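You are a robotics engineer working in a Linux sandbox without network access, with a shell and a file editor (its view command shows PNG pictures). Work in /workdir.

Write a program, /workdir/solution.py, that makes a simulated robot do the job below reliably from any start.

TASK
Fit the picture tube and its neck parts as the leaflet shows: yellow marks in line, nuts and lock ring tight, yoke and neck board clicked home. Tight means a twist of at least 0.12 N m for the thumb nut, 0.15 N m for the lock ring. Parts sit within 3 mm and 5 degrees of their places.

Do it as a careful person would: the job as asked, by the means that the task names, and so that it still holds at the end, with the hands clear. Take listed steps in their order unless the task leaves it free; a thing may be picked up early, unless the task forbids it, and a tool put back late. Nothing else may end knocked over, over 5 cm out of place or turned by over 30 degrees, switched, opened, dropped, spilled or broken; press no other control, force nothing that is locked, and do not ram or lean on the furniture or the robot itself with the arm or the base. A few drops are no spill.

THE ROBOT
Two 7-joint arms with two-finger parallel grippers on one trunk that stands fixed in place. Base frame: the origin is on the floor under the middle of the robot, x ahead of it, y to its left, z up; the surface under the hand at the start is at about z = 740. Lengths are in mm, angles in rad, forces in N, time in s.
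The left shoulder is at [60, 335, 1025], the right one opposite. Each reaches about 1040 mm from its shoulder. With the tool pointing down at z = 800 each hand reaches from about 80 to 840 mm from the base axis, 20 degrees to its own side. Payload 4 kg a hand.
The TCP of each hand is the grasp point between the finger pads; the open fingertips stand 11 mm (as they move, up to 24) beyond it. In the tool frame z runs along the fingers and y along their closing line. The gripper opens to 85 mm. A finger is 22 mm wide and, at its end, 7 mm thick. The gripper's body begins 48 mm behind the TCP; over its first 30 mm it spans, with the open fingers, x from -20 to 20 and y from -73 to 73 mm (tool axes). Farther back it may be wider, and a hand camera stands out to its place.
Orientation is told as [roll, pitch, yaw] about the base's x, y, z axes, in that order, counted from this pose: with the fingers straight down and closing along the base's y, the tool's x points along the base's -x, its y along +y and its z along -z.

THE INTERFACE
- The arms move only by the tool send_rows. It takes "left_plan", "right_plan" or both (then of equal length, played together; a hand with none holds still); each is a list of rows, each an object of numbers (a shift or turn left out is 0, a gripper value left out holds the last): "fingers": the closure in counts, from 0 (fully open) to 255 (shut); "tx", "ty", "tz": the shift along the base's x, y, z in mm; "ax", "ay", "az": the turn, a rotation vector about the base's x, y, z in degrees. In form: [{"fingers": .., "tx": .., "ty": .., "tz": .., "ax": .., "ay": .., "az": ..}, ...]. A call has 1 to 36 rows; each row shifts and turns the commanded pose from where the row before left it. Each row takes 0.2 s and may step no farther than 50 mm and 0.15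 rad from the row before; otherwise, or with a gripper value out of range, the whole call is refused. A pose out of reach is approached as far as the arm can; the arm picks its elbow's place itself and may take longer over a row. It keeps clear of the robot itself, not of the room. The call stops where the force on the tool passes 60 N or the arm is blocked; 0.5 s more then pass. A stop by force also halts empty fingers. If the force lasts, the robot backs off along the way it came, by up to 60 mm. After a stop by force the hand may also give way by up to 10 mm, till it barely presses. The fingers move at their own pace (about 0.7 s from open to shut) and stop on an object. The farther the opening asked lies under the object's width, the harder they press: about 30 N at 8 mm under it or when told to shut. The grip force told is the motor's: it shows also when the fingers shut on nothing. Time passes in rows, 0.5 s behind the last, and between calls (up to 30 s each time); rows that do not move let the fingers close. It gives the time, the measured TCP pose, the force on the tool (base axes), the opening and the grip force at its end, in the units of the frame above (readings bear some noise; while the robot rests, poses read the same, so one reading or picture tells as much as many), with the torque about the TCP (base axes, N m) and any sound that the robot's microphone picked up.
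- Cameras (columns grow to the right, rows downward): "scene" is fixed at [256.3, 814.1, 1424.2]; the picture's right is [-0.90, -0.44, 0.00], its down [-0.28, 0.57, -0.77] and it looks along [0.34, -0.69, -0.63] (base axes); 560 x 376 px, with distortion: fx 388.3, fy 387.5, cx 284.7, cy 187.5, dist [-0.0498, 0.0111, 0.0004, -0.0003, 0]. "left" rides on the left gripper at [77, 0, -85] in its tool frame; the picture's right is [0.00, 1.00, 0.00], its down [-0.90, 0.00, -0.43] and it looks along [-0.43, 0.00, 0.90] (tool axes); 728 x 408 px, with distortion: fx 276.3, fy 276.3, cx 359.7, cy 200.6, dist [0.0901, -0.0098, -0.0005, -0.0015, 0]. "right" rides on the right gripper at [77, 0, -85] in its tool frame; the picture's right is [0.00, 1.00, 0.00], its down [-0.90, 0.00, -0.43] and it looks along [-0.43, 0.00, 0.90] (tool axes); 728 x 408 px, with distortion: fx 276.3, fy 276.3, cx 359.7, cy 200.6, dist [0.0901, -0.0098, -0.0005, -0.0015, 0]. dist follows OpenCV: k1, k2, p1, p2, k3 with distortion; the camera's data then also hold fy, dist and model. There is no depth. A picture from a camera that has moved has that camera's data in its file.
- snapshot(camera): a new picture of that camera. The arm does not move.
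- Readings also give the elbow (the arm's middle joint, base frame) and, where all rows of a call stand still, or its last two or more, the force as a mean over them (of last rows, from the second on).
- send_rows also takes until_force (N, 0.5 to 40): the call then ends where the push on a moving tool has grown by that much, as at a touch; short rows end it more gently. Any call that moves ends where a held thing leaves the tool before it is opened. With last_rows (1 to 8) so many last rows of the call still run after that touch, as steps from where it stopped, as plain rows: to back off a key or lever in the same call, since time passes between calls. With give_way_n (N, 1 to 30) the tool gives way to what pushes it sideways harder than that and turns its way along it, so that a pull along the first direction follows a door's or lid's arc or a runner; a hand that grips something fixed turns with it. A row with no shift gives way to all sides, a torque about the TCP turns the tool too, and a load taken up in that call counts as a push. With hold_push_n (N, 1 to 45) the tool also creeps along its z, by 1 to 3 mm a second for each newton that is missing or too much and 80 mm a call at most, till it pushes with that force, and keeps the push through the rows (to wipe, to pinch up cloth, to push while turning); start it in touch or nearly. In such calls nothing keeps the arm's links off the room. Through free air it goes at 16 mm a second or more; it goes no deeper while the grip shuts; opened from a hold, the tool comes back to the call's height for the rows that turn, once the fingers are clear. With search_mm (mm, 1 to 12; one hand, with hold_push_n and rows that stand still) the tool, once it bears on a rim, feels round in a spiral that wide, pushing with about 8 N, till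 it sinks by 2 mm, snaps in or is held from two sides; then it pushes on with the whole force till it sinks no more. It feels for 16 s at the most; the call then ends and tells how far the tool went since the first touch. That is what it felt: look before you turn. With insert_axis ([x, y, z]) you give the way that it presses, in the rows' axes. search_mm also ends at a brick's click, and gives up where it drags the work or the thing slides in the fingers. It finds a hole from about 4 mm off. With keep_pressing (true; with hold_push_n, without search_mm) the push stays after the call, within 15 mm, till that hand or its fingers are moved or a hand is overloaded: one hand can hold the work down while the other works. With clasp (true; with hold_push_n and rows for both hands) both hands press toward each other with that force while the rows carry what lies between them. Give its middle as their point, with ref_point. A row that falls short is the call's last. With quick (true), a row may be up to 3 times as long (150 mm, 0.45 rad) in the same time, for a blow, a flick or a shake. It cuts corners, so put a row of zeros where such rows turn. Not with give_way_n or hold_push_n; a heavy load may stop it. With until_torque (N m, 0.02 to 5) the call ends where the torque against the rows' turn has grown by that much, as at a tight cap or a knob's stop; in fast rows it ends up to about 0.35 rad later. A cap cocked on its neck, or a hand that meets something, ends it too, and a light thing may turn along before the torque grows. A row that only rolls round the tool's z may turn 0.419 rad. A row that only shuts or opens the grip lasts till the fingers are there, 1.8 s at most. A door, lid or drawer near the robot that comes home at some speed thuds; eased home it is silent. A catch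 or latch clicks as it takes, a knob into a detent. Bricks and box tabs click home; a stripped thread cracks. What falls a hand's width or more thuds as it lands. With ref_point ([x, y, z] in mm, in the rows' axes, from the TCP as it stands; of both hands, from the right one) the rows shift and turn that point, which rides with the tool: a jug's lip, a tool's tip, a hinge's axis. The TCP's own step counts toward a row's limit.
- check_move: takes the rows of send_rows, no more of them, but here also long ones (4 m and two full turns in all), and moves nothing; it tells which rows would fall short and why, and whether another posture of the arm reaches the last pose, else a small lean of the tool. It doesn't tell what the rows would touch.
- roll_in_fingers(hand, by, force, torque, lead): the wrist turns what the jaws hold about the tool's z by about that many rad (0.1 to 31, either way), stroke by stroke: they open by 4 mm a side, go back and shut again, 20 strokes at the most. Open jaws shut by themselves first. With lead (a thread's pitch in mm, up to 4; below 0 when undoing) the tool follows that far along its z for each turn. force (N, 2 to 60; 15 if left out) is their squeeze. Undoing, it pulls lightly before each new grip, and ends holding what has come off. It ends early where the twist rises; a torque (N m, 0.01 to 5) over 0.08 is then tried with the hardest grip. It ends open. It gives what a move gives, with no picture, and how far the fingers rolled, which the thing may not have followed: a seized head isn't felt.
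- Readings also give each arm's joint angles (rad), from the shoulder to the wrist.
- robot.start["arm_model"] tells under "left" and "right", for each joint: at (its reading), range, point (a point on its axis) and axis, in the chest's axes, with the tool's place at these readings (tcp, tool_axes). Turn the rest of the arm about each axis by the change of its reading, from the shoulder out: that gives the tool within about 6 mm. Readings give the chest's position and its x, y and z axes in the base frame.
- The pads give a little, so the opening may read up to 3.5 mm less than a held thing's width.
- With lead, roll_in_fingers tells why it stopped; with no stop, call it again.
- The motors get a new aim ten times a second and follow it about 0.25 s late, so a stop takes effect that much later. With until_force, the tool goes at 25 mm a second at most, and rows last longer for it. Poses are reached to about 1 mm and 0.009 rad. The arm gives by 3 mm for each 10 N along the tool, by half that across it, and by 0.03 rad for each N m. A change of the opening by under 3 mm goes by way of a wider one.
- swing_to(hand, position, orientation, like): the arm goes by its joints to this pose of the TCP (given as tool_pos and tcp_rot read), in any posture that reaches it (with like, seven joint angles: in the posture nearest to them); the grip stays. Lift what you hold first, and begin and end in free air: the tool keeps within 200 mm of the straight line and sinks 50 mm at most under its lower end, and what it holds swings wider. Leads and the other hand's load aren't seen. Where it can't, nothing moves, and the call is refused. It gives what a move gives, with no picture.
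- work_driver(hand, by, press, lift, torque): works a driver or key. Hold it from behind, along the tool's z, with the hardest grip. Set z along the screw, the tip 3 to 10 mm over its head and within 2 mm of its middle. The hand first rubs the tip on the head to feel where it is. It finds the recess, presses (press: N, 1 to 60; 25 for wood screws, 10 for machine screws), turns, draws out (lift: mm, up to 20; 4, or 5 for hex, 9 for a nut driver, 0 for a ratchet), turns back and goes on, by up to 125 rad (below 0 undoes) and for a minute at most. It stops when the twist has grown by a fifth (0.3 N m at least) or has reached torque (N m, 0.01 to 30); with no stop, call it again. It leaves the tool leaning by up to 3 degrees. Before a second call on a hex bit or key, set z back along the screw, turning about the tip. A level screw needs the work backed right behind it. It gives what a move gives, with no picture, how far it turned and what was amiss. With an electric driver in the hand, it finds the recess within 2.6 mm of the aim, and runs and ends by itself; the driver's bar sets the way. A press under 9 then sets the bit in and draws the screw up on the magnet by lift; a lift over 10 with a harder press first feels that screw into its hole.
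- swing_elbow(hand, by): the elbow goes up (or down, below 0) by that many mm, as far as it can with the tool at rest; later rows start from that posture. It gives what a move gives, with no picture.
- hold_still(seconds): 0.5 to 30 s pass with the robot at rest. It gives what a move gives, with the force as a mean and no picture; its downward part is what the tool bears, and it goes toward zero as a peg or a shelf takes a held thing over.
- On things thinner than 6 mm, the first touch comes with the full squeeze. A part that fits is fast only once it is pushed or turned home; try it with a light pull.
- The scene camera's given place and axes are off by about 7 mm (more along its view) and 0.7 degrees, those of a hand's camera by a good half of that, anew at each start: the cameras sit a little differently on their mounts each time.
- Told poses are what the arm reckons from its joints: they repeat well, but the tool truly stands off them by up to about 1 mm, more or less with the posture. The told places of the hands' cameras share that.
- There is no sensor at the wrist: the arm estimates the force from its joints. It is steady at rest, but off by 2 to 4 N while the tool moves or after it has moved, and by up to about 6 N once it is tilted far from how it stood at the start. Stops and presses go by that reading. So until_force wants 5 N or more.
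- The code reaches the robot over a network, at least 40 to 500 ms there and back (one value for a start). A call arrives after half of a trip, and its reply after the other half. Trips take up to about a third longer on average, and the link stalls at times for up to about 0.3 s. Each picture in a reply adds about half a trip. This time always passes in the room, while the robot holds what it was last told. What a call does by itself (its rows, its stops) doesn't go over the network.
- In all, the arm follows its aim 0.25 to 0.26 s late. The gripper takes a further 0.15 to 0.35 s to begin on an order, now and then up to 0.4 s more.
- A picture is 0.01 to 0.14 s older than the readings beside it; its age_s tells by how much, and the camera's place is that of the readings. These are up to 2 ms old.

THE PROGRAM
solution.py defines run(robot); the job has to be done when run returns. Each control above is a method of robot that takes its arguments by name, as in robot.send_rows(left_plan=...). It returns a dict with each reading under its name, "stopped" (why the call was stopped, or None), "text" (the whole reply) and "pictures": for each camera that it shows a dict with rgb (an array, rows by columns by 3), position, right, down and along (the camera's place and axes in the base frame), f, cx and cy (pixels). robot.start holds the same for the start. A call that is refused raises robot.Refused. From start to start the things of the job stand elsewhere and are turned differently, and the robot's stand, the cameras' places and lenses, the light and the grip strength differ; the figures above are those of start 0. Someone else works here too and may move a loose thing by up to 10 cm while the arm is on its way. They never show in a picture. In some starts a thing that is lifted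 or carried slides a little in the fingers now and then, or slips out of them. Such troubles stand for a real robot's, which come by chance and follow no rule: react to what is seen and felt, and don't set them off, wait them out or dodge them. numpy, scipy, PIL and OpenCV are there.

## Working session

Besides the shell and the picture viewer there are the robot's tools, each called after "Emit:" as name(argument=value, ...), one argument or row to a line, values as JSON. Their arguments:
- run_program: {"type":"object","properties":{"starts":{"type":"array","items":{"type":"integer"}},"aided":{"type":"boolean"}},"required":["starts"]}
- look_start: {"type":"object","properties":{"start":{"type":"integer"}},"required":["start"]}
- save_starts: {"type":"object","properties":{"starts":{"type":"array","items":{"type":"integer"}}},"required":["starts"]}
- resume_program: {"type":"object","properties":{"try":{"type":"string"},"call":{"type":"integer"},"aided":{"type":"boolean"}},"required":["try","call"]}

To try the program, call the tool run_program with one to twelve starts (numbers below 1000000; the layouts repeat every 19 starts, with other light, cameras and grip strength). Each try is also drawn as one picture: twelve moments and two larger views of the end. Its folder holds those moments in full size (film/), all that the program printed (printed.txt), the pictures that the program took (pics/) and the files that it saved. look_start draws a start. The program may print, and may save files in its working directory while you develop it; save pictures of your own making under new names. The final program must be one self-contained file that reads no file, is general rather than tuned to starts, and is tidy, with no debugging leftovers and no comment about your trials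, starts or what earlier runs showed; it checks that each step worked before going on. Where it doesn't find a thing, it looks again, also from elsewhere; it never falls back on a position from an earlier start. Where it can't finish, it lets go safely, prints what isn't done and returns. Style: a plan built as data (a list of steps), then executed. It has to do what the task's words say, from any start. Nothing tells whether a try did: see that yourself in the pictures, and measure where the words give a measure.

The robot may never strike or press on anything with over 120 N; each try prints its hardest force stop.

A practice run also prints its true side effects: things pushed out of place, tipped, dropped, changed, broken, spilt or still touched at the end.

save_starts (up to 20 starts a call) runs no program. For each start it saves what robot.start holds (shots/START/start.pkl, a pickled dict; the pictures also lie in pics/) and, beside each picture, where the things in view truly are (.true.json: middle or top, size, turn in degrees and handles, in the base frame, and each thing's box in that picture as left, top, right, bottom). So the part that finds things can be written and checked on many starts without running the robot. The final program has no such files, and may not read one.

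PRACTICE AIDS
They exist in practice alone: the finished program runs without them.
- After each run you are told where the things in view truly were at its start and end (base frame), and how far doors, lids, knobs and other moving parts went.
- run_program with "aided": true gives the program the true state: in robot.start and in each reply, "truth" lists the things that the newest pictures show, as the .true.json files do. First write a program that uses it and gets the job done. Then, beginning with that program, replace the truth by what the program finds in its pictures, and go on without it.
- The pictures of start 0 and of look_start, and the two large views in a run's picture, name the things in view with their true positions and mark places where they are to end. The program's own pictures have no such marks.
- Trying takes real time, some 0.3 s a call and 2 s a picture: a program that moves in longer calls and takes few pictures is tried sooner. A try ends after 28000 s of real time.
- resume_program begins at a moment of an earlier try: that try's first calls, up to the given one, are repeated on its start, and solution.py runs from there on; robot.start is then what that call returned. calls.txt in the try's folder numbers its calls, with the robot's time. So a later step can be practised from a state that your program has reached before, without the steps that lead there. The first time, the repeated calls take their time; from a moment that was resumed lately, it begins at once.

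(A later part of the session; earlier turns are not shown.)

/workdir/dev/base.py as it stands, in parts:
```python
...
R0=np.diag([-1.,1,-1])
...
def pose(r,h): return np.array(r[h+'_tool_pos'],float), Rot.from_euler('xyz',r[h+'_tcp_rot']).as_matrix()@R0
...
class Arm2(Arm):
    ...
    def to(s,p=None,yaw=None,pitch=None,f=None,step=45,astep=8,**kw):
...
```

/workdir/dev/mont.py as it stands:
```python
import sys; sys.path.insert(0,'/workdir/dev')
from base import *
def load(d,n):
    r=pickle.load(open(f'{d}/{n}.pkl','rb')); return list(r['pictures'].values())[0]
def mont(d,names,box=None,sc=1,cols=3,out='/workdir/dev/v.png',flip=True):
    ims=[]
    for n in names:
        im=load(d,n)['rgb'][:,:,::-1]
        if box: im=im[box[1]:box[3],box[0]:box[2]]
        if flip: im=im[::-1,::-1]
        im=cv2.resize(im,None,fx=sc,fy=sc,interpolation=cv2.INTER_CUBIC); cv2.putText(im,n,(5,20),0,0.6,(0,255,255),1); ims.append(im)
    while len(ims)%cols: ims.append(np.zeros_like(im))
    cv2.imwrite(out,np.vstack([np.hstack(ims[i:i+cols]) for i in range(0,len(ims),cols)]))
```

View /workdir/dev/v.png

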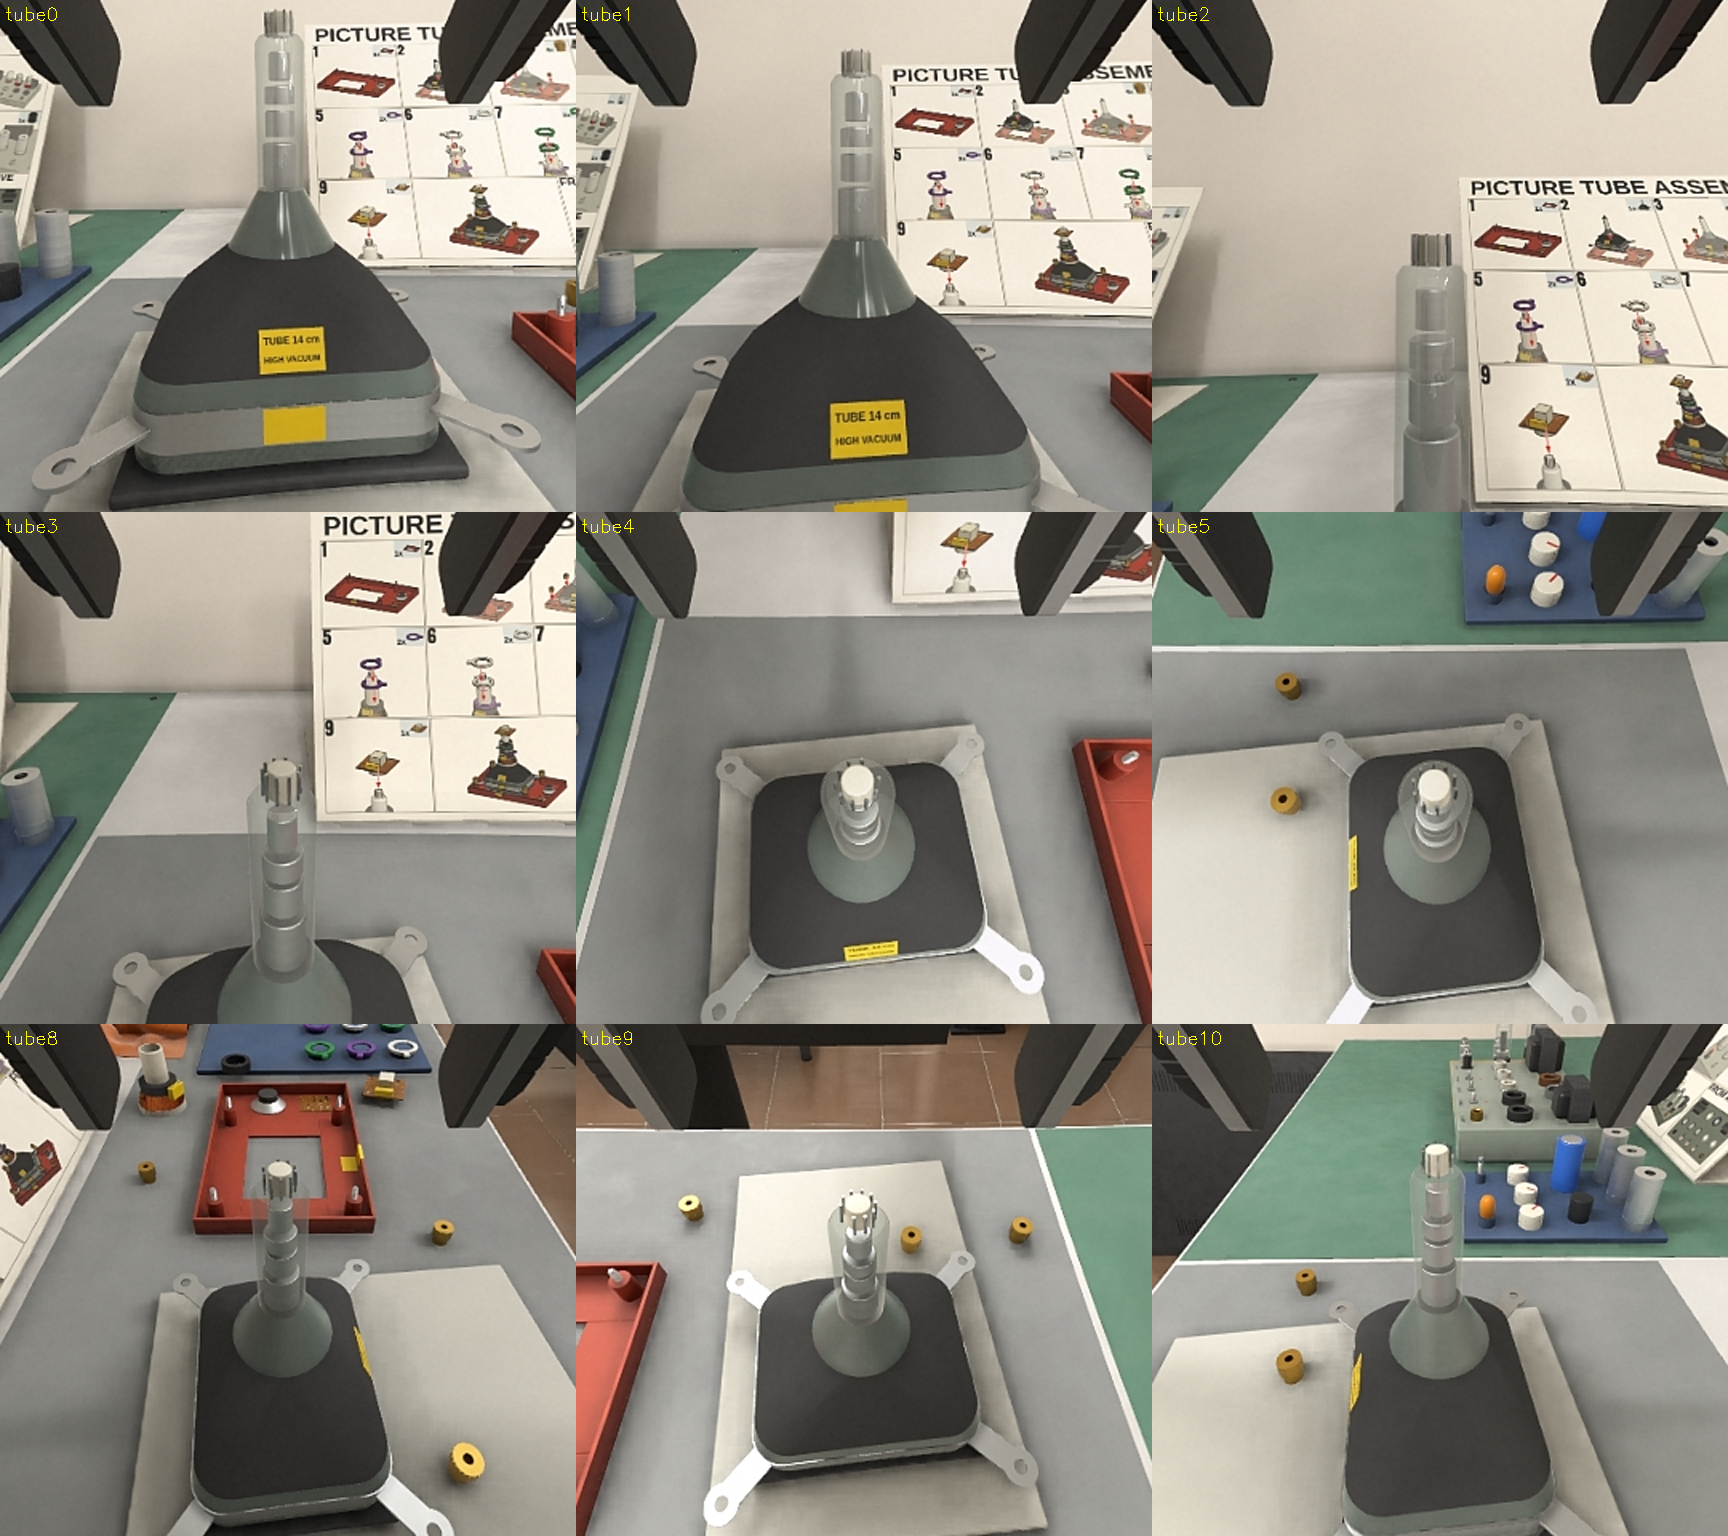

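View /workdir/dev/v2.png

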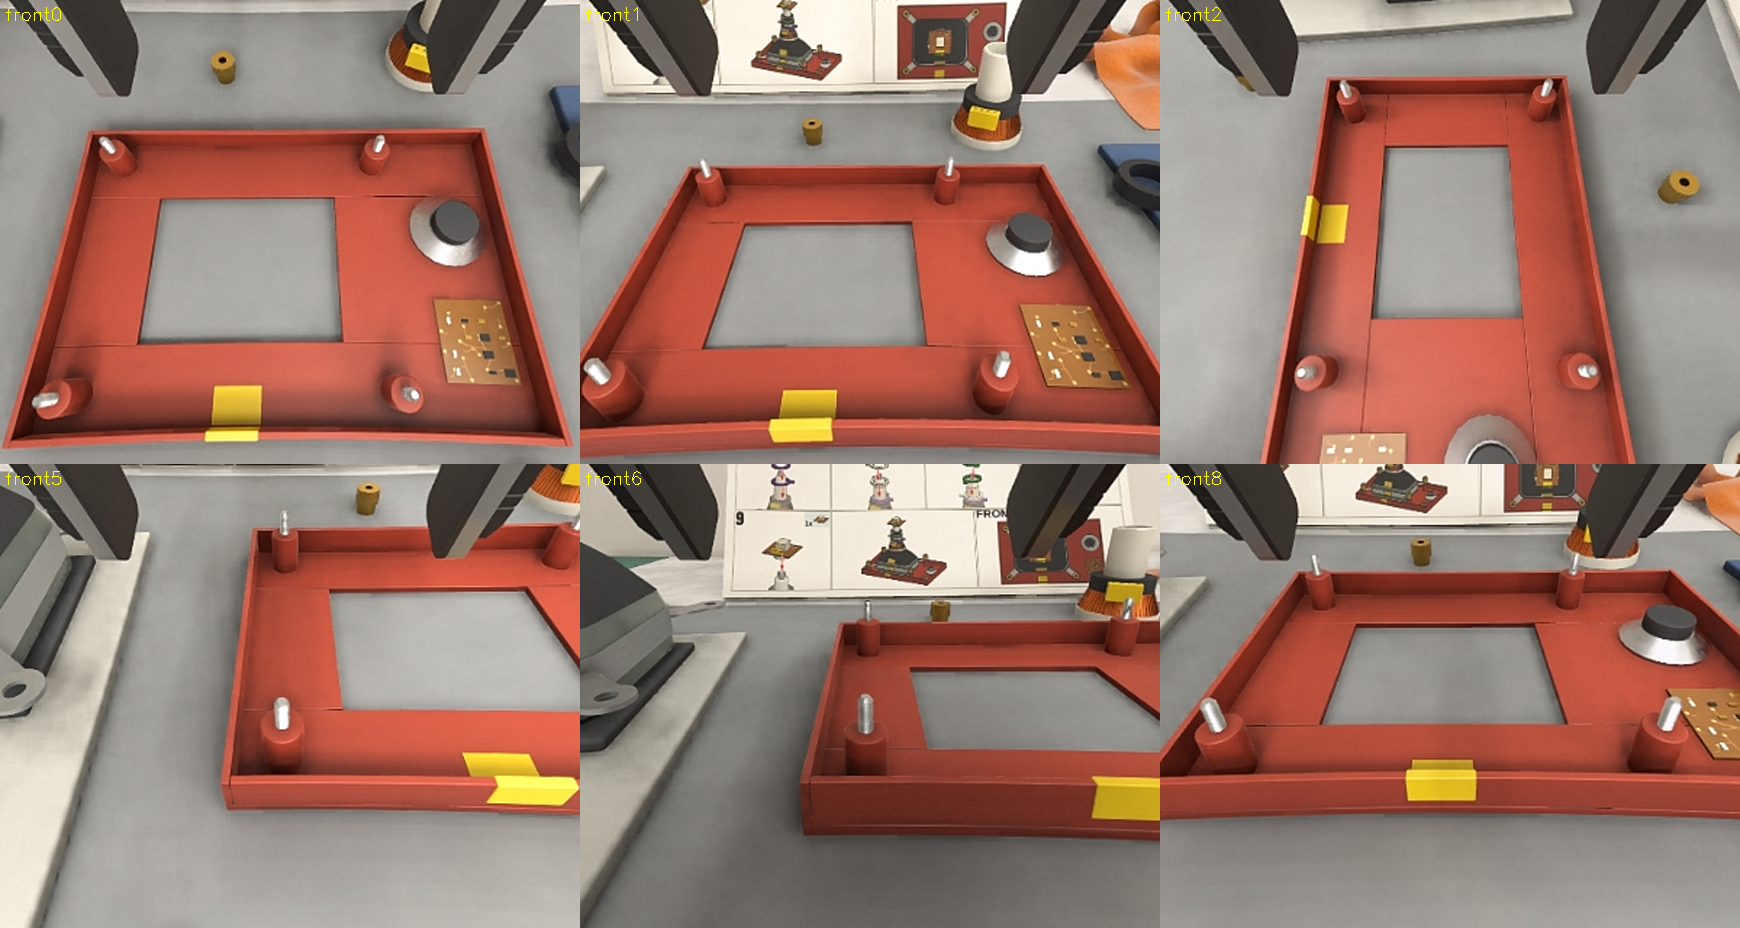

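```bash
cd /workdir; python3 - <<'E'
import sys; sys.path.insert(0,'dev')
from mont import *
d='runs/005_start15'
mont(d,['board%d'%i for i in range(6)]+['ring%d'%i for i in range(7)]+['nut0','nut1','nut2'],(280,55,440,215),2.6,4,'dev/v.png')
E
```

```text
(no output)
```

View /workdir/dev/v.png

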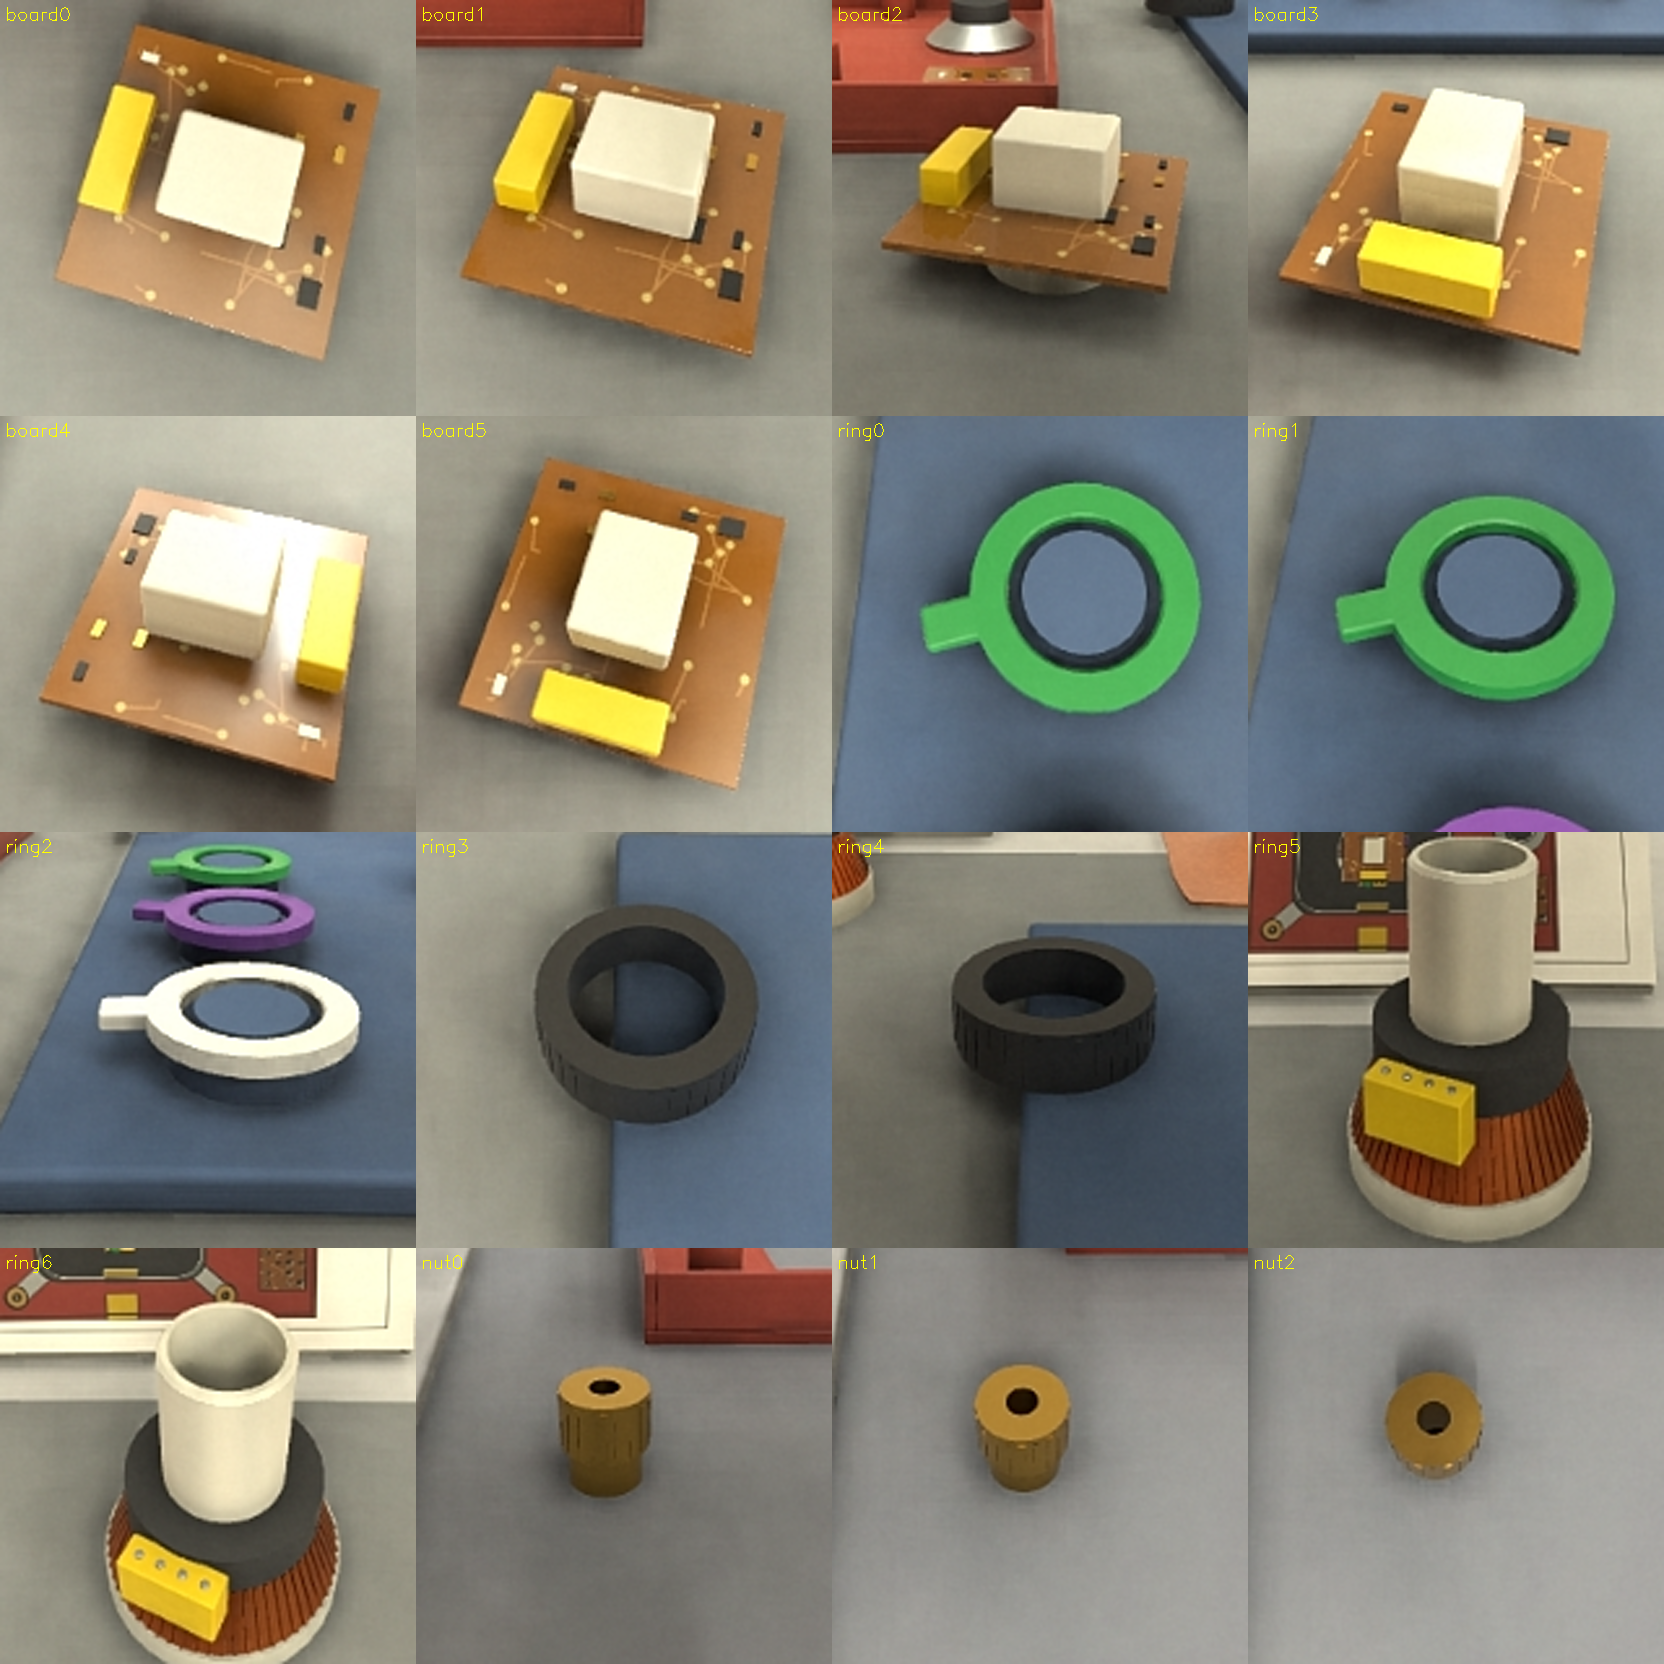

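```bash
cd /workdir; cat > dev/kin0.py <<'E'
import sys,glob; sys.path.insert(0,'/workdir/dev')
from mont import *
np.set_printoptions(suppress=True,precision=2,linewidth=200)
st=pickle.load(open('shots/15/start.pkl','rb'))
def fk(h,q):
    m=st['arm_model'][h]; R=np.eye(3); t=np.zeros(3)
    for a,p,ax,qi in zip(m['at'],m['point'],m['axis'],q):
        Q=Rot.from_rotvec(np.array(ax)/np.linalg.norm(ax)*(qi-a)).as_matrix(); p=np.array(p)
        t=t+R@(p-Q@p); R=R@Q
    return R@m['tcp']+t+[0,0,1024.8],R@np.array(m['tool_axes']).T
for n in ['front%d'%i for i in range(9)]+['tube%d'%i for i in range(12)]+['board%d'%i for i in range(6)]+['ring%d'%i for i in range(7)]:
    r=pickle.load(open(f'runs/005_start15/{n}.pkl','rb')); h=list(r['pictures'])[0]; p=r['pictures'][h]
    t,R=pose(r['read'],h); M=np.array([p['right'],p['down'],p['along']]).T
    f,F=fk(h,r['read'][h+'_joint angles'])
    Mn=np.array([[0,1,0],[-0.9028,0,-0.4301],[-0.4301,0,0.9028]]).T
    print(n,R.T@(p['position']-t),Rot.from_matrix(R.T@M@Mn.T).as_rotvec(degrees=True),'fk-told',f-t,Rot.from_matrix(F@R.T).as_rotvec(degrees=True),'cam-fk',F.T@(p['position']-f),p['age_s'])
print(r.keys(), r['read'].keys())
E
python3 dev/kin0.py
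```

```text
front0 [ 76.84   0.97 -83.79] [ 0.03 -0.28  0.02] fk-told [-0.28 -0.77  0.11] [-0.15 -0.02 -0.03] cam-fk [ 76.52   1.47 -83.72] 0.038
front1 [ 76.94  -0.58 -83.72] [-0.05 -0.04  0.12] fk-told [-0.31 -1.02 -0.12] [-0.15 -0.01 -0.07] cam-fk [ 76.6    0.19 -83.72] 0.035
front2 [ 76.67  -0.48 -84.35] [ 0.09 -0.14  0.12] fk-told [-0.1  -0.8  -0.64] [ 0.06  0.04 -0.13] cam-fk [ 75.78  -0.69 -85.06] 0.038
front3 [ 77.47  -0.17 -83.55] [-0.05 -0.07  0.15] fk-told [-0.47  0.04 -0.63] [ 0.03  0.08 -0.03] cam-fk [ 77.82  -0.21 -84.29] 0.042
front4 [ 76.51  -0.91 -83.38] [ 0.05 -0.01 -0.24] fk-told [ 0.1  -0.06  0.75] [-0.09 -0.15  0.04] cam-fk [ 76.72  -0.92 -82.51] 0.046
front5 [ 76.71   0.6  -83.68] [-0.07 -0.04 -0.14] fk-told [-0.15  0.81 -0.01] [ 0.14  0.01 -0.03] cam-fk [ 76.58  -0.14 -83.63] 0.026
front6 [ 76.26   0.27 -83.97] [-0.02 -0.05  0.03] fk-told [ 0.09 -0.11  0.57] [-0.04 -0.01 -0.05] cam-fk [ 76.71   0.28 -83.64] 0.016
front7 [ 76.89   1.46 -84.04] [ 0.13 -0.06  0.12] fk-told [ 0.34  1.2  -0.04] [ 0.01 -0.02  0.03] cam-fk [ 77.09   0.32 -84.34] 0.027
front8 [ 76.28   0.16 -84.05] [-0.04 -0.02  0.05] fk-told [-0.19  0.5  -0.2 ] [0.05 0.08 0.04] cam-fk [ 76.14  -0.23 -84.02] 0.015
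tube0 [ 76.35  -0.2  -84.12] [-0.02 -0.07  0.04] fk-told [ 0.51 -0.24  0.74] [ 0.07 -0.06 -0.03] cam-fk [ 77.17  -0.03 -84.19] 0.038
tube1 [ 76.9    0.46 -83.8 ] [ 0.05 -0.08  0.06] fk-told [-0.02  0.48 -0.07] [ 0.03  0.01 -0.04] cam-fk [ 76.85  -0.12 -83.81] 0.046
tube2 [ 76.95   0.35 -83.74] [-0.07  0.01  0.02] fk-told [-0.01  0.54 -0.53] [0.04 0.08 0.11] cam-fk [ 76.57  -0.02 -83.81] 0.019
tube3 [ 76.62   0.67 -83.92] [ 0.09 -0.11  0.06] fk-told [ 0.04  0.3  -0.19] [-0.04  0.01  0.  ] cam-fk [ 76.55   0.37 -84.08] 0.029
tube4 [ 76.29   0.53 -83.78] [-0.18 -0.03 -0.04] fk-told [ 0.52 -0.41  0.56] [-0.03 -0.09 -0.  ] cam-fk [ 76.68   0.9  -83.34] 0.034
tube5 [ 76.39  -1.98 -83.99] [ 0.01 -0.09 -0.1 ] fk-told [-0.05  0.14 -0.07] [0.06 0.06 0.04] cam-fk [ 76.45  -1.88 -84.15] 0.042
tube6 [ 77.73   0.12 -84.36] [0.05 0.04 0.11] fk-told [ 0.48 -0.56  0.45] [-0.06 -0.13  0.05] cam-fk [ 77.45  -0.27 -83.72] 0.022
tube7 [ 77.43   0.55 -84.16] [-0.11  0.02  0.12] fk-told [ 0.1  -1.    0.48] [-0.04 -0.14 -0.05] cam-fk [ 78.38   0.59 -83.73] 0.015
tube8 [ 78.27   0.61 -84.36] [-0.08  0.07 -0.01] fk-told [-0.33 -1.26 -0.1 ] [-0.06  0.08 -0.06] cam-fk [ 79.34   0.75 -84.96] 0.017
tube9 [ 77.49  -0.55 -84.35] [ 0.08 -0.   -0.01] fk-told [-0.26  0.45  0.32] [-0.02  0.03 -0.01] cam-fk [ 77.75  -0.08 -84.13] 0.024
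tube10 [ 76.87  -0.65 -84.09] [ 0.04 -0.05 -0.12] fk-told [0.41 0.31 0.32] [ 0.02 -0.11 -0.04] cam-fk [ 77.28  -0.39 -83.99] 0.024
tube11 [ 76.27   0.2  -83.84] [-0.03 -0.11 -0.1 ] fk-told [-0.33  0.63 -0.51] [-0.04  0.04  0.09] cam-fk [ 75.85  -0.3  -84.15] 0.024
board0 [ 78.32  -0.52 -84.64] [-0.11 -0.31  0.06] fk-told [-0.31 -0.82 -0.72] [-0.03  0.06  0.01] cam-fk [ 78.23   0.25 -85.33] 0.014
board1 [ 77.46   0.1  -85.44] [-0.06 -0.05  0.06] fk-told [ 0.04  0.49 -0.1 ] [ 0.05  0.02 -0.03] cam-fk [ 77.5   -0.39 -85.52] 0.038
board2 [ 77.19  -0.34 -85.47] [ 0.02 -0.03  0.07] fk-told [-0.1   0.8  -0.06] [0.03 0.04 0.05] cam-fk [ 77.15  -1.04 -85.38] 0.033
board3 [ 76.17  -0.88 -85.33] [-0.06  0.06 -0.07] fk-told [ 0.18 -0.26  0.02] [0.01 0.1  0.03] cam-fk [ 76.42  -1.05 -85.43] 0.025
board4 [ 76.17   0.53 -85.18] [ 0.03  0.01 -0.11] fk-told [-0.26  0.03  0.02] [-0.01  0.04  0.03] cam-fk [ 76.36   0.63 -85.3 ] 0.019
board5 [ 76.4   -0.28 -85.4 ] [-0.1   0.08  0.17] fk-told [0.07 0.69 0.48] [ 0.03 -0.04  0.07] cam-fk [ 75.75  -0.21 -84.88] 0.032
ring0 [ 77.57  -0.12 -85.34] [-0.09 -0.13  0.06] fk-told [0.1  0.41 0.14] [ 0.03 -0.06  0.04] cam-fk [ 77.59  -0.43 -85.29] 0.039
ring1 [ 77.7    0.32 -85.63] [-0.12 -0.1  -0.09] fk-told [-0.6   0.41 -0.33] [0.03 0.02 0.15] cam-fk [ 77.06   0.21 -85.7 ] 0.014
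ring2 [ 76.64   0.03 -85.28] [ 0.07 -0.05  0.03] fk-told [ 0.57 -0.17  0.41] [-0.02 -0.07 -0.09] cam-fk [ 77.22   0.01 -85.54] 0.018
ring3 [ 77.75   0.24 -85.11] [-0.02 -0.26 -0.05] fk-told [0.09 0.17 0.17] [-0.01 -0.01  0.04] cam-fk [ 77.88   0.13 -84.98] 0.039
ring4 [ 76.8   -0.13 -85.58] [-0.04 -0.12  0.12] fk-told [-0.01 -0.06 -0.04] [ 0.03  0.06 -0.06] cam-fk [ 76.86  -0.18 -85.51] 0.016
ring5 [ 77.57  -0.23 -85.41] [-0.2  -0.3   0.03] fk-told [ 0.16 -0.17  0.13] [ 0.04 -0.04 -0.08] cam-fk [ 77.72  -0.21 -85.48] 0.041
ring6 [ 77.34  -0.7  -85.24] [ 0.02 -0.16  0.12] fk-told [-0.34  0.21 -1.18] [-0.05  0.07 -0.04] cam-fk [ 76.64  -1.02 -86.07] 0.045
dict_keys(['stopped', 'text', 'taken', 'truth', 'pictures', 'read']) dict_keys(['stopped', 'text', 'time', 'left_tool_pos', 'left_tcp_rot', 'left_force', 'left_wrist_torque', 'left_finger_gap', 'left_grip_force', 'left_joint angles', 'left_elbow', 'right_tool_pos', 'right_tcp_rot', 'right_force', 'right_wrist_torque', 'right_finger_gap', 'right_grip_force', 'right_joint angles', 'right_elbow', "right joints allow a turn about the tool's z of", 'chest position', 'chest axes'])
```

```bash
cd /workdir; (cat dev/base.py; cat <<'E'
np.set_printoptions(suppress=True,precision=2,linewidth=200)
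def run(robot):
    L=Arm2(robot,'left'); R=Arm2(robot,'right')
    L.to([560,150,900])
    def rep(tag,r):
        p=robot.snapshot(camera='left')['pictures']['left']
        M=np.array([p['right'],p['down'],p['along']]).T; Mn=np.array([[0,1,0],[-0.9028,0,-0.4301],[-0.4301,0,0.9028]]).T
        Rc=M@Mn.T
        print(tag,'cmd',L.p,'told',r['left_tool_pos'],np.degrees(r['left_tcp_rot']),'cam->tcp',p['position']-Rc@[77,0,-85],Rot.from_matrix(Rc@R0).as_euler('xyz',degrees=True),r['left_force'],r['time'])
    rep('arr',L.last)
    for i in range(3): rep('still',robot.hold_still(seconds=0.5))
    for i in range(8): rep('x',L.to(L.p+[0.3,0,0]))
    for i in range(8): rep('y',L.to(L.p+[0,0.3,0]))
    for i in range(4): rep('y',L.to(L.p+[0,-0.3,0]))
    for i in range(4): rep('z',L.to(L.p+[0,0,-0.3]))
    for i in range(4): rep('yaw',L.to(yaw=L.yaw+0.3))
    for d in ([30,0,0],[-30,0,0],[0,30,0],[0,-30,0],[0,0,30],[0,0,-30]):
        rep('big',L.to(L.p+d)); rep('still',robot.hold_still(seconds=1))
    L.to([480,330,830],0,0); R.to([470,-420,850])
    for h in('left','right'):
      for f in(0,40,80,120,160,200,230,255):
        r=robot.send_rows(**{h+'_plan':[{'fingers':f}]})
        print(h,f,r[h+'_finger_gap'],r[h+'_grip_force'],r['time'])
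        q=robot.snapshot(camera=h); q['read']=r; pickle.dump(q,open(f'fing_{h}{f}.pkl','wb'))
    print(r['text'])
E
) > solution.py
```

```text
(no output)
```

Emit:
run_program(
  starts=[15],
)

```text
start 15: the program ran to its end; ended at 109 s after 122 calls; force stops 0; side effects: none; picture: runs/006_start15/film.png
truly, at the start (base frame, mm): television front middle [650.0, 60.0, 760.0], turned -90.0 degrees; picture tube middle [651.0, 340.0, 846.0], turned -84.0 degrees; purple magnet ring middle [539.0, -164.0, 758.0], turned 80.0 degrees; purple magnet ring middle [597.0, -263.0, 758.0], turned -100.0 degrees; white magnet ring middle [478.0, -164.0, 758.0], turned 92.0 degrees; white magnet ring middle [538.0, -263.0, 758.0], turned -88.0 degrees; green magnet ring middle [479.0, -263.0, 758.0], turned -76.0 degrees; green magnet ring middle [597.0, -164.0, 758.0], turned 104.0 degrees; thumb nut middle [535.0, 471.0, 749.0], turned -25.0 degrees; thumb nut middle [549.0, 380.0, 757.0], turned 115.0 degrees; thumb nut middle [791.0, 105.0, 749.0], turned 50.0 degrees; thumb nut middle [510.0, 194.0, 749.0], turned -90.0 degrees; deflection yoke middle [805.0, -44.0, 777.0], turned -115.0 degrees; lock ring middle [717.0, -130.0, 754.0], turned -18.0 degrees; neck board middle [519.0, -63.0, 754.0], turned 165.0 degrees; ring board middle [608.0, -214.0, 749.0], turned -90.0 degrees
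truly, at the end (base frame, mm): television front middle [650.0, 60.0, 760.0], turned -90.0 degrees; picture tube middle [651.0, 340.0, 846.0], turned -84.0 degrees; purple magnet ring middle [539.0, -164.0, 758.0], turned 80.0 degrees; purple magnet ring middle [597.0, -263.0, 758.0], turned -100.0 degrees; white magnet ring middle [478.0, -164.0, 758.0], turned 92.0 degrees; white magnet ring middle [538.0, -263.0, 758.0], turned -88.0 degrees; green magnet ring middle [479.0, -263.0, 758.0], turned -76.0 degrees; green magnet ring middle [597.0, -164.0, 758.0], turned 104.0 degrees; thumb nut middle [535.0, 471.0, 749.0], turned -25.0 degrees; thumb nut middle [549.0, 380.0, 757.0], turned 115.0 degrees; thumb nut middle [791.0, 105.0, 749.0], turned 50.0 degrees; thumb nut middle [510.0, 194.0, 749.0], turned -90.0 degrees; deflection yoke middle [805.0, -44.0, 777.0], turned -115.0 degrees; lock ring middle [717.0, -130.0, 754.0], turned -18.0 degrees; neck board middle [519.0, -63.0, 754.0], turned 165.0 degrees; tube board middle [601.0, 335.0, 747.0], turned -84.0 degrees
63.0, 151.4, 898.9] [0.   0.   0.97] cam->tcp [563.81 151.72 898.51] [ 0.06 -0.08  0.98] [-0.1, -1.5, 0.5] 57.5
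big cmd [562.4 181.2 898.8] told [562.4, 181.0, 898.9] [0.   0.   0.97] cam->tcp [563.32 180.95 898.32] [ 0.04 -0.09  0.96] [0.6, -1.4, 0.5] 59.1
still cmd [562.4 181.2 898.8] told [561.9, 181.5, 898.9] [0.   0.   0.97] cam->tcp [562.99 181.82 898.19] [ 0.06 -0.07  0.99] [0.3, -1.3, 1.0] 61.5
big cmd [562.4 151.2 898.8] told [562.0, 150.9, 898.7] [0.   0.   0.97] cam->tcp [562.97 151.51 897.97] [ 0.07 -0.06  0.96] [0.6, 0.7, 0.8] 63.1
still cmd [562.4 151.2 898.8] told [562.0, 151.1, 898.8] [0.   0.   0.97] cam->tcp [563.01 151.59 898.21] [ 0.06 -0.08  0.96] [0.6, 0.1, 1.0] 65.5
big cmd [562.4 151.2 928.8] told [561.7, 151.0, 928.9] [-0.11  0.    0.97] cam->tcp [562.55 151.65 928.04] [ 0.03 -0.11  0.96] [0.3, 0.3, 0.2] 67.0
still cmd [562.4 151.2 928.8] told [561.9, 151.2, 928.5] [0.   0.   0.97] cam->tcp [562.52 151.79 927.91] [ 0.05 -0.09  0.97] [-0.3, 0.1, 1.1] 69.3
big cmd [562.4 151.2 898.8] told [562.6, 151.0, 899.4] [0.   0.   0.97] cam->tcp [563.5  151.83 898.51] [ 0.07 -0.08  0.99] [0.4, -0.3, 1.1] 70.8
still cmd [562.4 151.2 898.8] told [562.7, 151.4, 899.1] [0.   0.   0.97] cam->tcp [563.51 151.7  898.52] [ 0.05 -0.08  0.98] [0.9, -0.6, 1.1] 73.1
left 0 85.3 0.2 79.4
left 40 72.5 0.0 81.3
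left 80 58.3 0.0 83.2
left 120 45.2 0.0 85.1
left 160 32.5 0.0 87.0
left 200 18.3 0.0 89.1
left 230 8.4 0.1 91.0
left 255 0.0 20.8 92.9
right 0 85.3 0.0 95.2
right 40 71.9 0.0 97.2
right 80 58.0 0.0 99.2
right 120 45.2 0.1 101.1
right 160 31.9 0.1 103.0
right 200 18.0 0.0 104.9
right 230 8.4 0.1 106.8
right 255 0.0 19.0 108.6
time: 108.6
left_tool_pos: [479.6, 329.9, 829.9]
left_tcp_rot: [0.0, -0.002, -0.004]
left_force: [0.7, -2.1, 0.0]
left_mean force: [0.63, -2.09, 0.1]
left_wrist_torque: [0.4, -0.09, -0.09]
left_finger_gap: 0.0
left_grip_force: 20.5
left_joint angles: [-0.435, 0.653, -0.639, 1.89, 0.543, 0.775, 2.642]
left_elbow: [286.0, 443.1, 1361.0]
right_tool_pos: [470.0, -419.7, 850.3]
right_tcp_rot: [-0.002, -0.002, 0.0]
right_force: [1.4, -0.8, -0.7]
right_mean force: [1.5, -1.17, -0.87]
right_wrist_torque: [0.05, 0.19, 0.09]
right_finger_gap: 0.0
right_grip_force: 19.0
right_joint angles: [-0.702, 0.637, -0.719, 1.866, 0.553, 0.845, 2.841]
right_elbow: [244.0, -495.0, 1366.0]
right joints allow a turn about the tool's z of: [6.283, -0.698]
chest position: [-0.1, -0.1, 1024.8]
chest axes: [[1.0, 0.0, 0.0], [0.0, 1.0, 0.0], [0.0, 0.0, 1.0]]
```

```bash
cd /workdir; cat runs/006_start15/printed.txt; python3 - <<'E'
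import sys; sys.path.insert(0,'dev')
from mont import *
mont('runs/006_start15',['fing_left%d'%i for i in (0,80,160,200,255)]+['fing_right80'],(130,200,600,408),1.8,2,'dev/v.png',False)
E
```

```text
arr cmd [560. 150. 900.] told [559.8, 149.9, 899.2] [0.11 0.23 0.  ] cam->tcp [560.66 150.5  899.25] [ 0.09 -0.04 -0.02] [-0.6, -0.9, 1.5] 1.3
still cmd [560. 150. 900.] told [559.6, 150.1, 900.1] [0. 0. 0.] cam->tcp [560.7  150.45 899.49] [ 0.06 -0.06 -0.03] [0.0, -1.6, 1.4] 3.2
still cmd [560. 150. 900.] told [559.6, 150.1, 900.1] [0. 0. 0.] cam->tcp [560.6  150.45 899.49] [ 0.06 -0.06 -0.03] [-0.1, -1.6, 1.2] 5.0
still cmd [560. 150. 900.] told [559.6, 150.1, 900.1] [0. 0. 0.] cam->tcp [560.7  150.35 899.49] [ 0.06 -0.06 -0.03] [0.0, -1.6, 1.2] 6.8
x cmd [560.3 150.  900. ] told [559.6, 150.1, 900.1] [0. 0. 0.] cam->tcp [560.71 150.35 899.49] [ 0.06 -0.07 -0.03] [-0.1, -1.8, 1.2] 8.3
x cmd [560.6 150.  900. ] told [560.8, 150.4, 900.0] [0. 0. 0.] cam->tcp [561.61 150.88 899.39] [ 0.06 -0.07 -0.01] [-0.3, -1.8, 1.0] 9.8
x cmd [560.9 150.  900. ] told [560.7, 150.4, 900.0] [0. 0. 0.] cam->tcp [561.63 150.87 899.51] [ 0.06 -0.08 -0.02] [0.0, -2.0, 0.9] 11.4
x cmd [561.2 150.  900. ] told [560.7, 150.4, 900.0] [0. 0. 0.] cam->tcp [561.63 150.88 899.51] [ 0.06 -0.08 -0.02] [0.1, -2.0, 0.9] 12.9
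x cmd [561.5 150.  900. ] told [561.0, 149.5, 900.0] [0. 0. 0.] cam->tcp [562.11 149.96 899.5 ] [ 0.05 -0.08 -0.02] [-0.5, -1.5, 1.0] 14.5
x cmd [561.8 150.  900. ] told [561.8, 150.1, 899.9] [0. 0. 0.] cam->tcp [563.09 150.33 899.37] [ 0.05 -0.06 -0.03] [-1.0, -2.0, 0.7] 16.1
x cmd [562.1 150.  900. ] told [561.7, 150.0, 899.9] [0. 0. 0.] cam->tcp [563.11 150.34 899.49] [ 0.05 -0.07 -0.02] [-1.2, -1.8, 0.9] 17.6
x cmd [562.4 150.  900. ] told [561.7, 150.0, 899.9] [0. 0. 0.] cam->tcp [563.11 150.33 899.49] [ 0.05 -0.07 -0.03] [-1.0, -1.8, 0.9] 19.1
y cmd [562.4 150.3 900. ] told [561.8, 150.0, 899.9] [0. 0. 0.] cam->tcp [563.1  150.33 899.49] [ 0.05 -0.06 -0.03] [-1.3, -1.7, 0.8] 20.6
y cmd [562.4 150.6 900. ] told [561.7, 150.0, 899.9] [0. 0. 0.] cam->tcp [563.11 150.34 899.49] [ 0.05 -0.07 -0.03] [-1.1, -1.6, 1.0] 22.2
y cmd [562.4 150.9 900. ] told [562.5, 151.6, 900.0] [0. 0. 0.] cam->tcp [563.4  151.87 899.49] [ 0.06 -0.06 -0.01] [-1.2, -1.8, 1.3] 23.8
y cmd [562.4 151.2 900. ] told [562.5, 151.4, 900.0] [0. 0. 0.] cam->tcp [563.4  151.87 899.49] [ 0.06 -0.06 -0.01] [-1.1, -2.3, 1.3] 25.4
y cmd [562.4 151.5 900. ] told [562.5, 151.4, 900.0] [0. 0. 0.] cam->tcp [563.4  151.87 899.49] [ 0.06 -0.06 -0.01] [-0.6, -2.4, 1.2] 26.9
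y cmd [562.4 151.8 900. ] told [562.4, 151.4, 900.0] [0. 0. 0.] cam->tcp [563.4  151.88 899.49] [ 0.06 -0.06 -0.  ] [-0.6, -2.4, 1.1] 28.4
y cmd [562.4 152.1 900. ] told [561.9, 152.3, 899.9] [0. 0. 0.] cam->tcp [562.83 152.75 899.61] [ 0.04 -0.08 -0.01] [-0.6, -2.6, 0.7] 29.9
y cmd [562.4 152.4 900. ] told [561.9, 152.2, 899.9] [0. 0. 0.] cam->tcp [562.8  152.75 899.5 ] [ 0.04 -0.07 -0.01] [-0.5, -2.5, 0.7] 31.4
y cmd [562.4 152.1 900. ] told [562.0, 152.2, 899.9] [0. 0. 0.] cam->tcp [562.81 152.75 899.5 ] [ 0.05 -0.08 -0.01] [-0.5, -2.4, 0.8] 33.0
y cmd [562.4 151.8 900. ] told [562.0, 152.2, 899.9] [0. 0. 0.] cam->tcp [562.8  152.75 899.5 ] [ 0.05 -0.07 -0.01] [-0.3, -2.2, 0.6] 34.5
y cmd [562.4 151.5 900. ] told [562.5, 151.3, 900.0] [0. 0. 0.] cam->tcp [563.19 151.57 899.47] [ 0.07 -0.06 -0.02] [0.6, -1.3, 0.4] 36.0
y cmd [562.4 151.2 900. ] told [562.5, 151.4, 900.1] [0. 0. 0.] cam->tcp [563.21 151.58 899.59] [ 0.06 -0.07 -0.02] [0.9, -1.4, 0.2] 37.5
z cmd [562.4 151.2 899.7] told [562.5, 151.4, 900.1] [0. 0. 0.] cam->tcp [563.2  151.58 899.49] [ 0.07 -0.06 -0.02] [1.0, -1.2, -0.1] 39.0
z cmd [562.4 151.2 899.4] told [562.7, 151.3, 898.9] [0. 0. 0.] cam->tcp [563.48 151.94 898.38] [ 0.04 -0.06 -0.02] [1.1, -1.3, 0.8] 40.5
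z cmd [562.4 151.2 899.1] told [562.7, 151.2, 899.0] [0. 0. 0.] cam->tcp [563.51 151.82 898.6 ] [ 0.03 -0.08 -0.02] [0.7, -1.3, 0.7] 42.0
z cmd [562.4 151.2 898.8] told [562.7, 151.2, 899.0] [0. 0. 0.] cam->tcp [563.5  151.82 898.6 ] [ 0.03 -0.07 -0.02] [0.7, -1.5, 0.8] 43.5
yaw cmd [562.4 151.2 898.8] told [562.7, 151.2, 899.0] [0. 0. 0.] cam->tcp [563.5  151.83 898.6 ] [ 0.03 -0.07 -0.02] [0.6, -1.5, 0.6] 45.1
yaw cmd [562.4 151.2 898.8] told [562.7, 151.2, 898.9] [0.   0.   0.52] cam->tcp [563.71 151.83 898.59] [ 0.05 -0.08  0.48] [0.6, -1.5, 0.6] 46.6
yaw cmd [562.4 151.2 898.8] told [562.7, 151.2, 898.9] [0.   0.   0.97] cam->tcp [563.71 151.61 898.72] [ 0.06 -0.09  0.98] [0.2, -1.6, 0.4] 48.1
yaw cmd [562.4 151.2 898.8] told [562.7, 151.3, 899.0] [0.   0.   0.97] cam->tcp [563.7  151.61 898.71] [ 0.06 -0.08  0.98] [0.6, -1.6, 0.5] 49.6
big cmd [592.4 151.2 898.8] told [591.5, 150.6, 898.8] [0.   0.11 0.97] cam->tcp [593.58 151.87 898.39] [ 0.05 -0.06  0.96] [-0.4, -0.9, 0.9] 51.2
still cmd [592.4 151.2 898.8] told [592.3, 151.6, 898.5] [0.   0.   0.97] cam->tcp [593.5  151.99 898.2 ] [ 0.05 -0.08  0.97] [0.0, -1.0, 0.9] 53.5
big cmd [562.4 151.2 898.8] told [562.9, 151.7, 899.0] [ 0.   -0.11  0.97] cam->tcp [563.82 151.72 898.62] [ 0.06 -0.09  0.99] [0.0, -1.7, 0.3] 55.1
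still cmd [562.4 151.2 898.8] told [563.0, 151.4, 898.9] [0.   0.   0.97] cam->tcp [563.81 151.72 898.51] [ 0.06 -0.08  0.98] [-0.1, -1.5, 0.5] 57.5
big cmd [562.4 181.2 898.8] told [562.4, 181.0, 898.9] [0.   0.   0.97] cam->tcp [563.32 180.95 898.32] [ 0.04 -0.09  0.96] [0.6, -1.4, 0.5] 59.1
still cmd [562.4 181.2 898.8] told [561.9, 181.5, 898.9] [0.   0.   0.97] cam->tcp [562.99 181.82 898.19] [ 0.06 -0.07  0.99] [0.3, -1.3, 1.0] 61.5
big cmd [562.4 151.2 898.8] told [562.0, 150.9, 898.7] [0.   0.   0.97] cam->tcp [562.97 151.51 897.97] [ 0.07 -0.06  0.96] [0.6, 0.7, 0.8] 63.1
still cmd [562.4 151.2 898.8] told [562.0, 151.1, 898.8] [0.   0.   0.97] cam->tcp [563.01 151.59 898.21] [ 0.06 -0.08  0.96] [0.6, 0.1, 1.0] 65.5
big cmd [562.4 151.2 928.8] told [561.7, 151.0, 928.9] [-0.11  0.    0.97] cam->tcp [562.55 151.65 928.04] [ 0.03 -0.11  0.96] [0.3, 0.3, 0.2] 67.0
still cmd [562.4 151.2 928.8] told [561.9, 151.2, 928.5] [0.   0.   0.97] cam->tcp [562.52 151.79 927.91] [ 0.05 -0.09  0.97] [-0.3, 0.1, 1.1] 69.3
big cmd [562.4 151.2 898.8] told [562.6, 151.0, 899.4] [0.   0.   0.97] cam->tcp [563.5  151.83 898.51] [ 0.07 -0.08  0.99] [0.4, -0.3, 1.1] 70.8
still cmd [562.4 151.2 898.8] told [562.7, 151.4, 899.1] [0.   0.   0.97] cam->tcp [563.51 151.7  898.52] [ 0.05 -0.08  0.98] [0.9, -0.6, 1.1] 73.1
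left 0 85.3 0.2 79.4
left 40 72.5 0.0 81.3
left 80 58.3 0.0 83.2
left 120 45.2 0.0 85.1
left 160 32.5 0.0 87.0
left 200 18.3 0.0 89.1
left 230 8.4 0.1 91.0
left 255 0.0 20.8 92.9
right 0 85.3 0.0 95.2
right 40 71.9 0.0 97.2
right 80 58.0 0.0 99.2
right 120 45.2 0.1 101.1
right 160 31.9 0.1 103.0
right 200 18.0 0.0 104.9
right 230 8.4 0.1 106.8
right 255 0.0 19.0 108.6
time: 108.6
left_tool_pos: [479.6, 329.9, 829.9]
left_tcp_rot: [0.0, -0.002, -0.004]
left_force: [0.7, -2.1, 0.0]
left_mean force: [0.63, -2.09, 0.1]
left_wrist_torque: [0.4, -0.09, -0.09]
left_finger_gap: 0.0
left_grip_force: 20.5
left_joint angles: [-0.435, 0.653, -0.639, 1.89, 0.543, 0.775, 2.642]
left_elbow: [286.0, 443.1, 1361.0]
right_tool_pos: [470.0, -419.7, 850.3]
right_tcp_rot: [-0.002, -0.002, 0.0]
right_force: [1.4, -0.8, -0.7]
right_mean force: [1.5, -1.17, -0.87]
right_wrist_torque: [0.05, 0.19, 0.09]
right_finger_gap: 0.0
right_grip_force: 19.0
right_joint angles: [-0.702, 0.637, -0.719, 1.866, 0.553, 0.845, 2.841]
right_elbow: [244.0, -495.0, 1366.0]
right joints allow a turn about the tool's z of: [6.283, -0.698]
chest position: [-0.1, -0.1, 1024.8]
chest axes: [[1.0, 0.0, 0.0], [0.0, 1.0, 0.0], [0.0, 0.0, 1.0]]
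```

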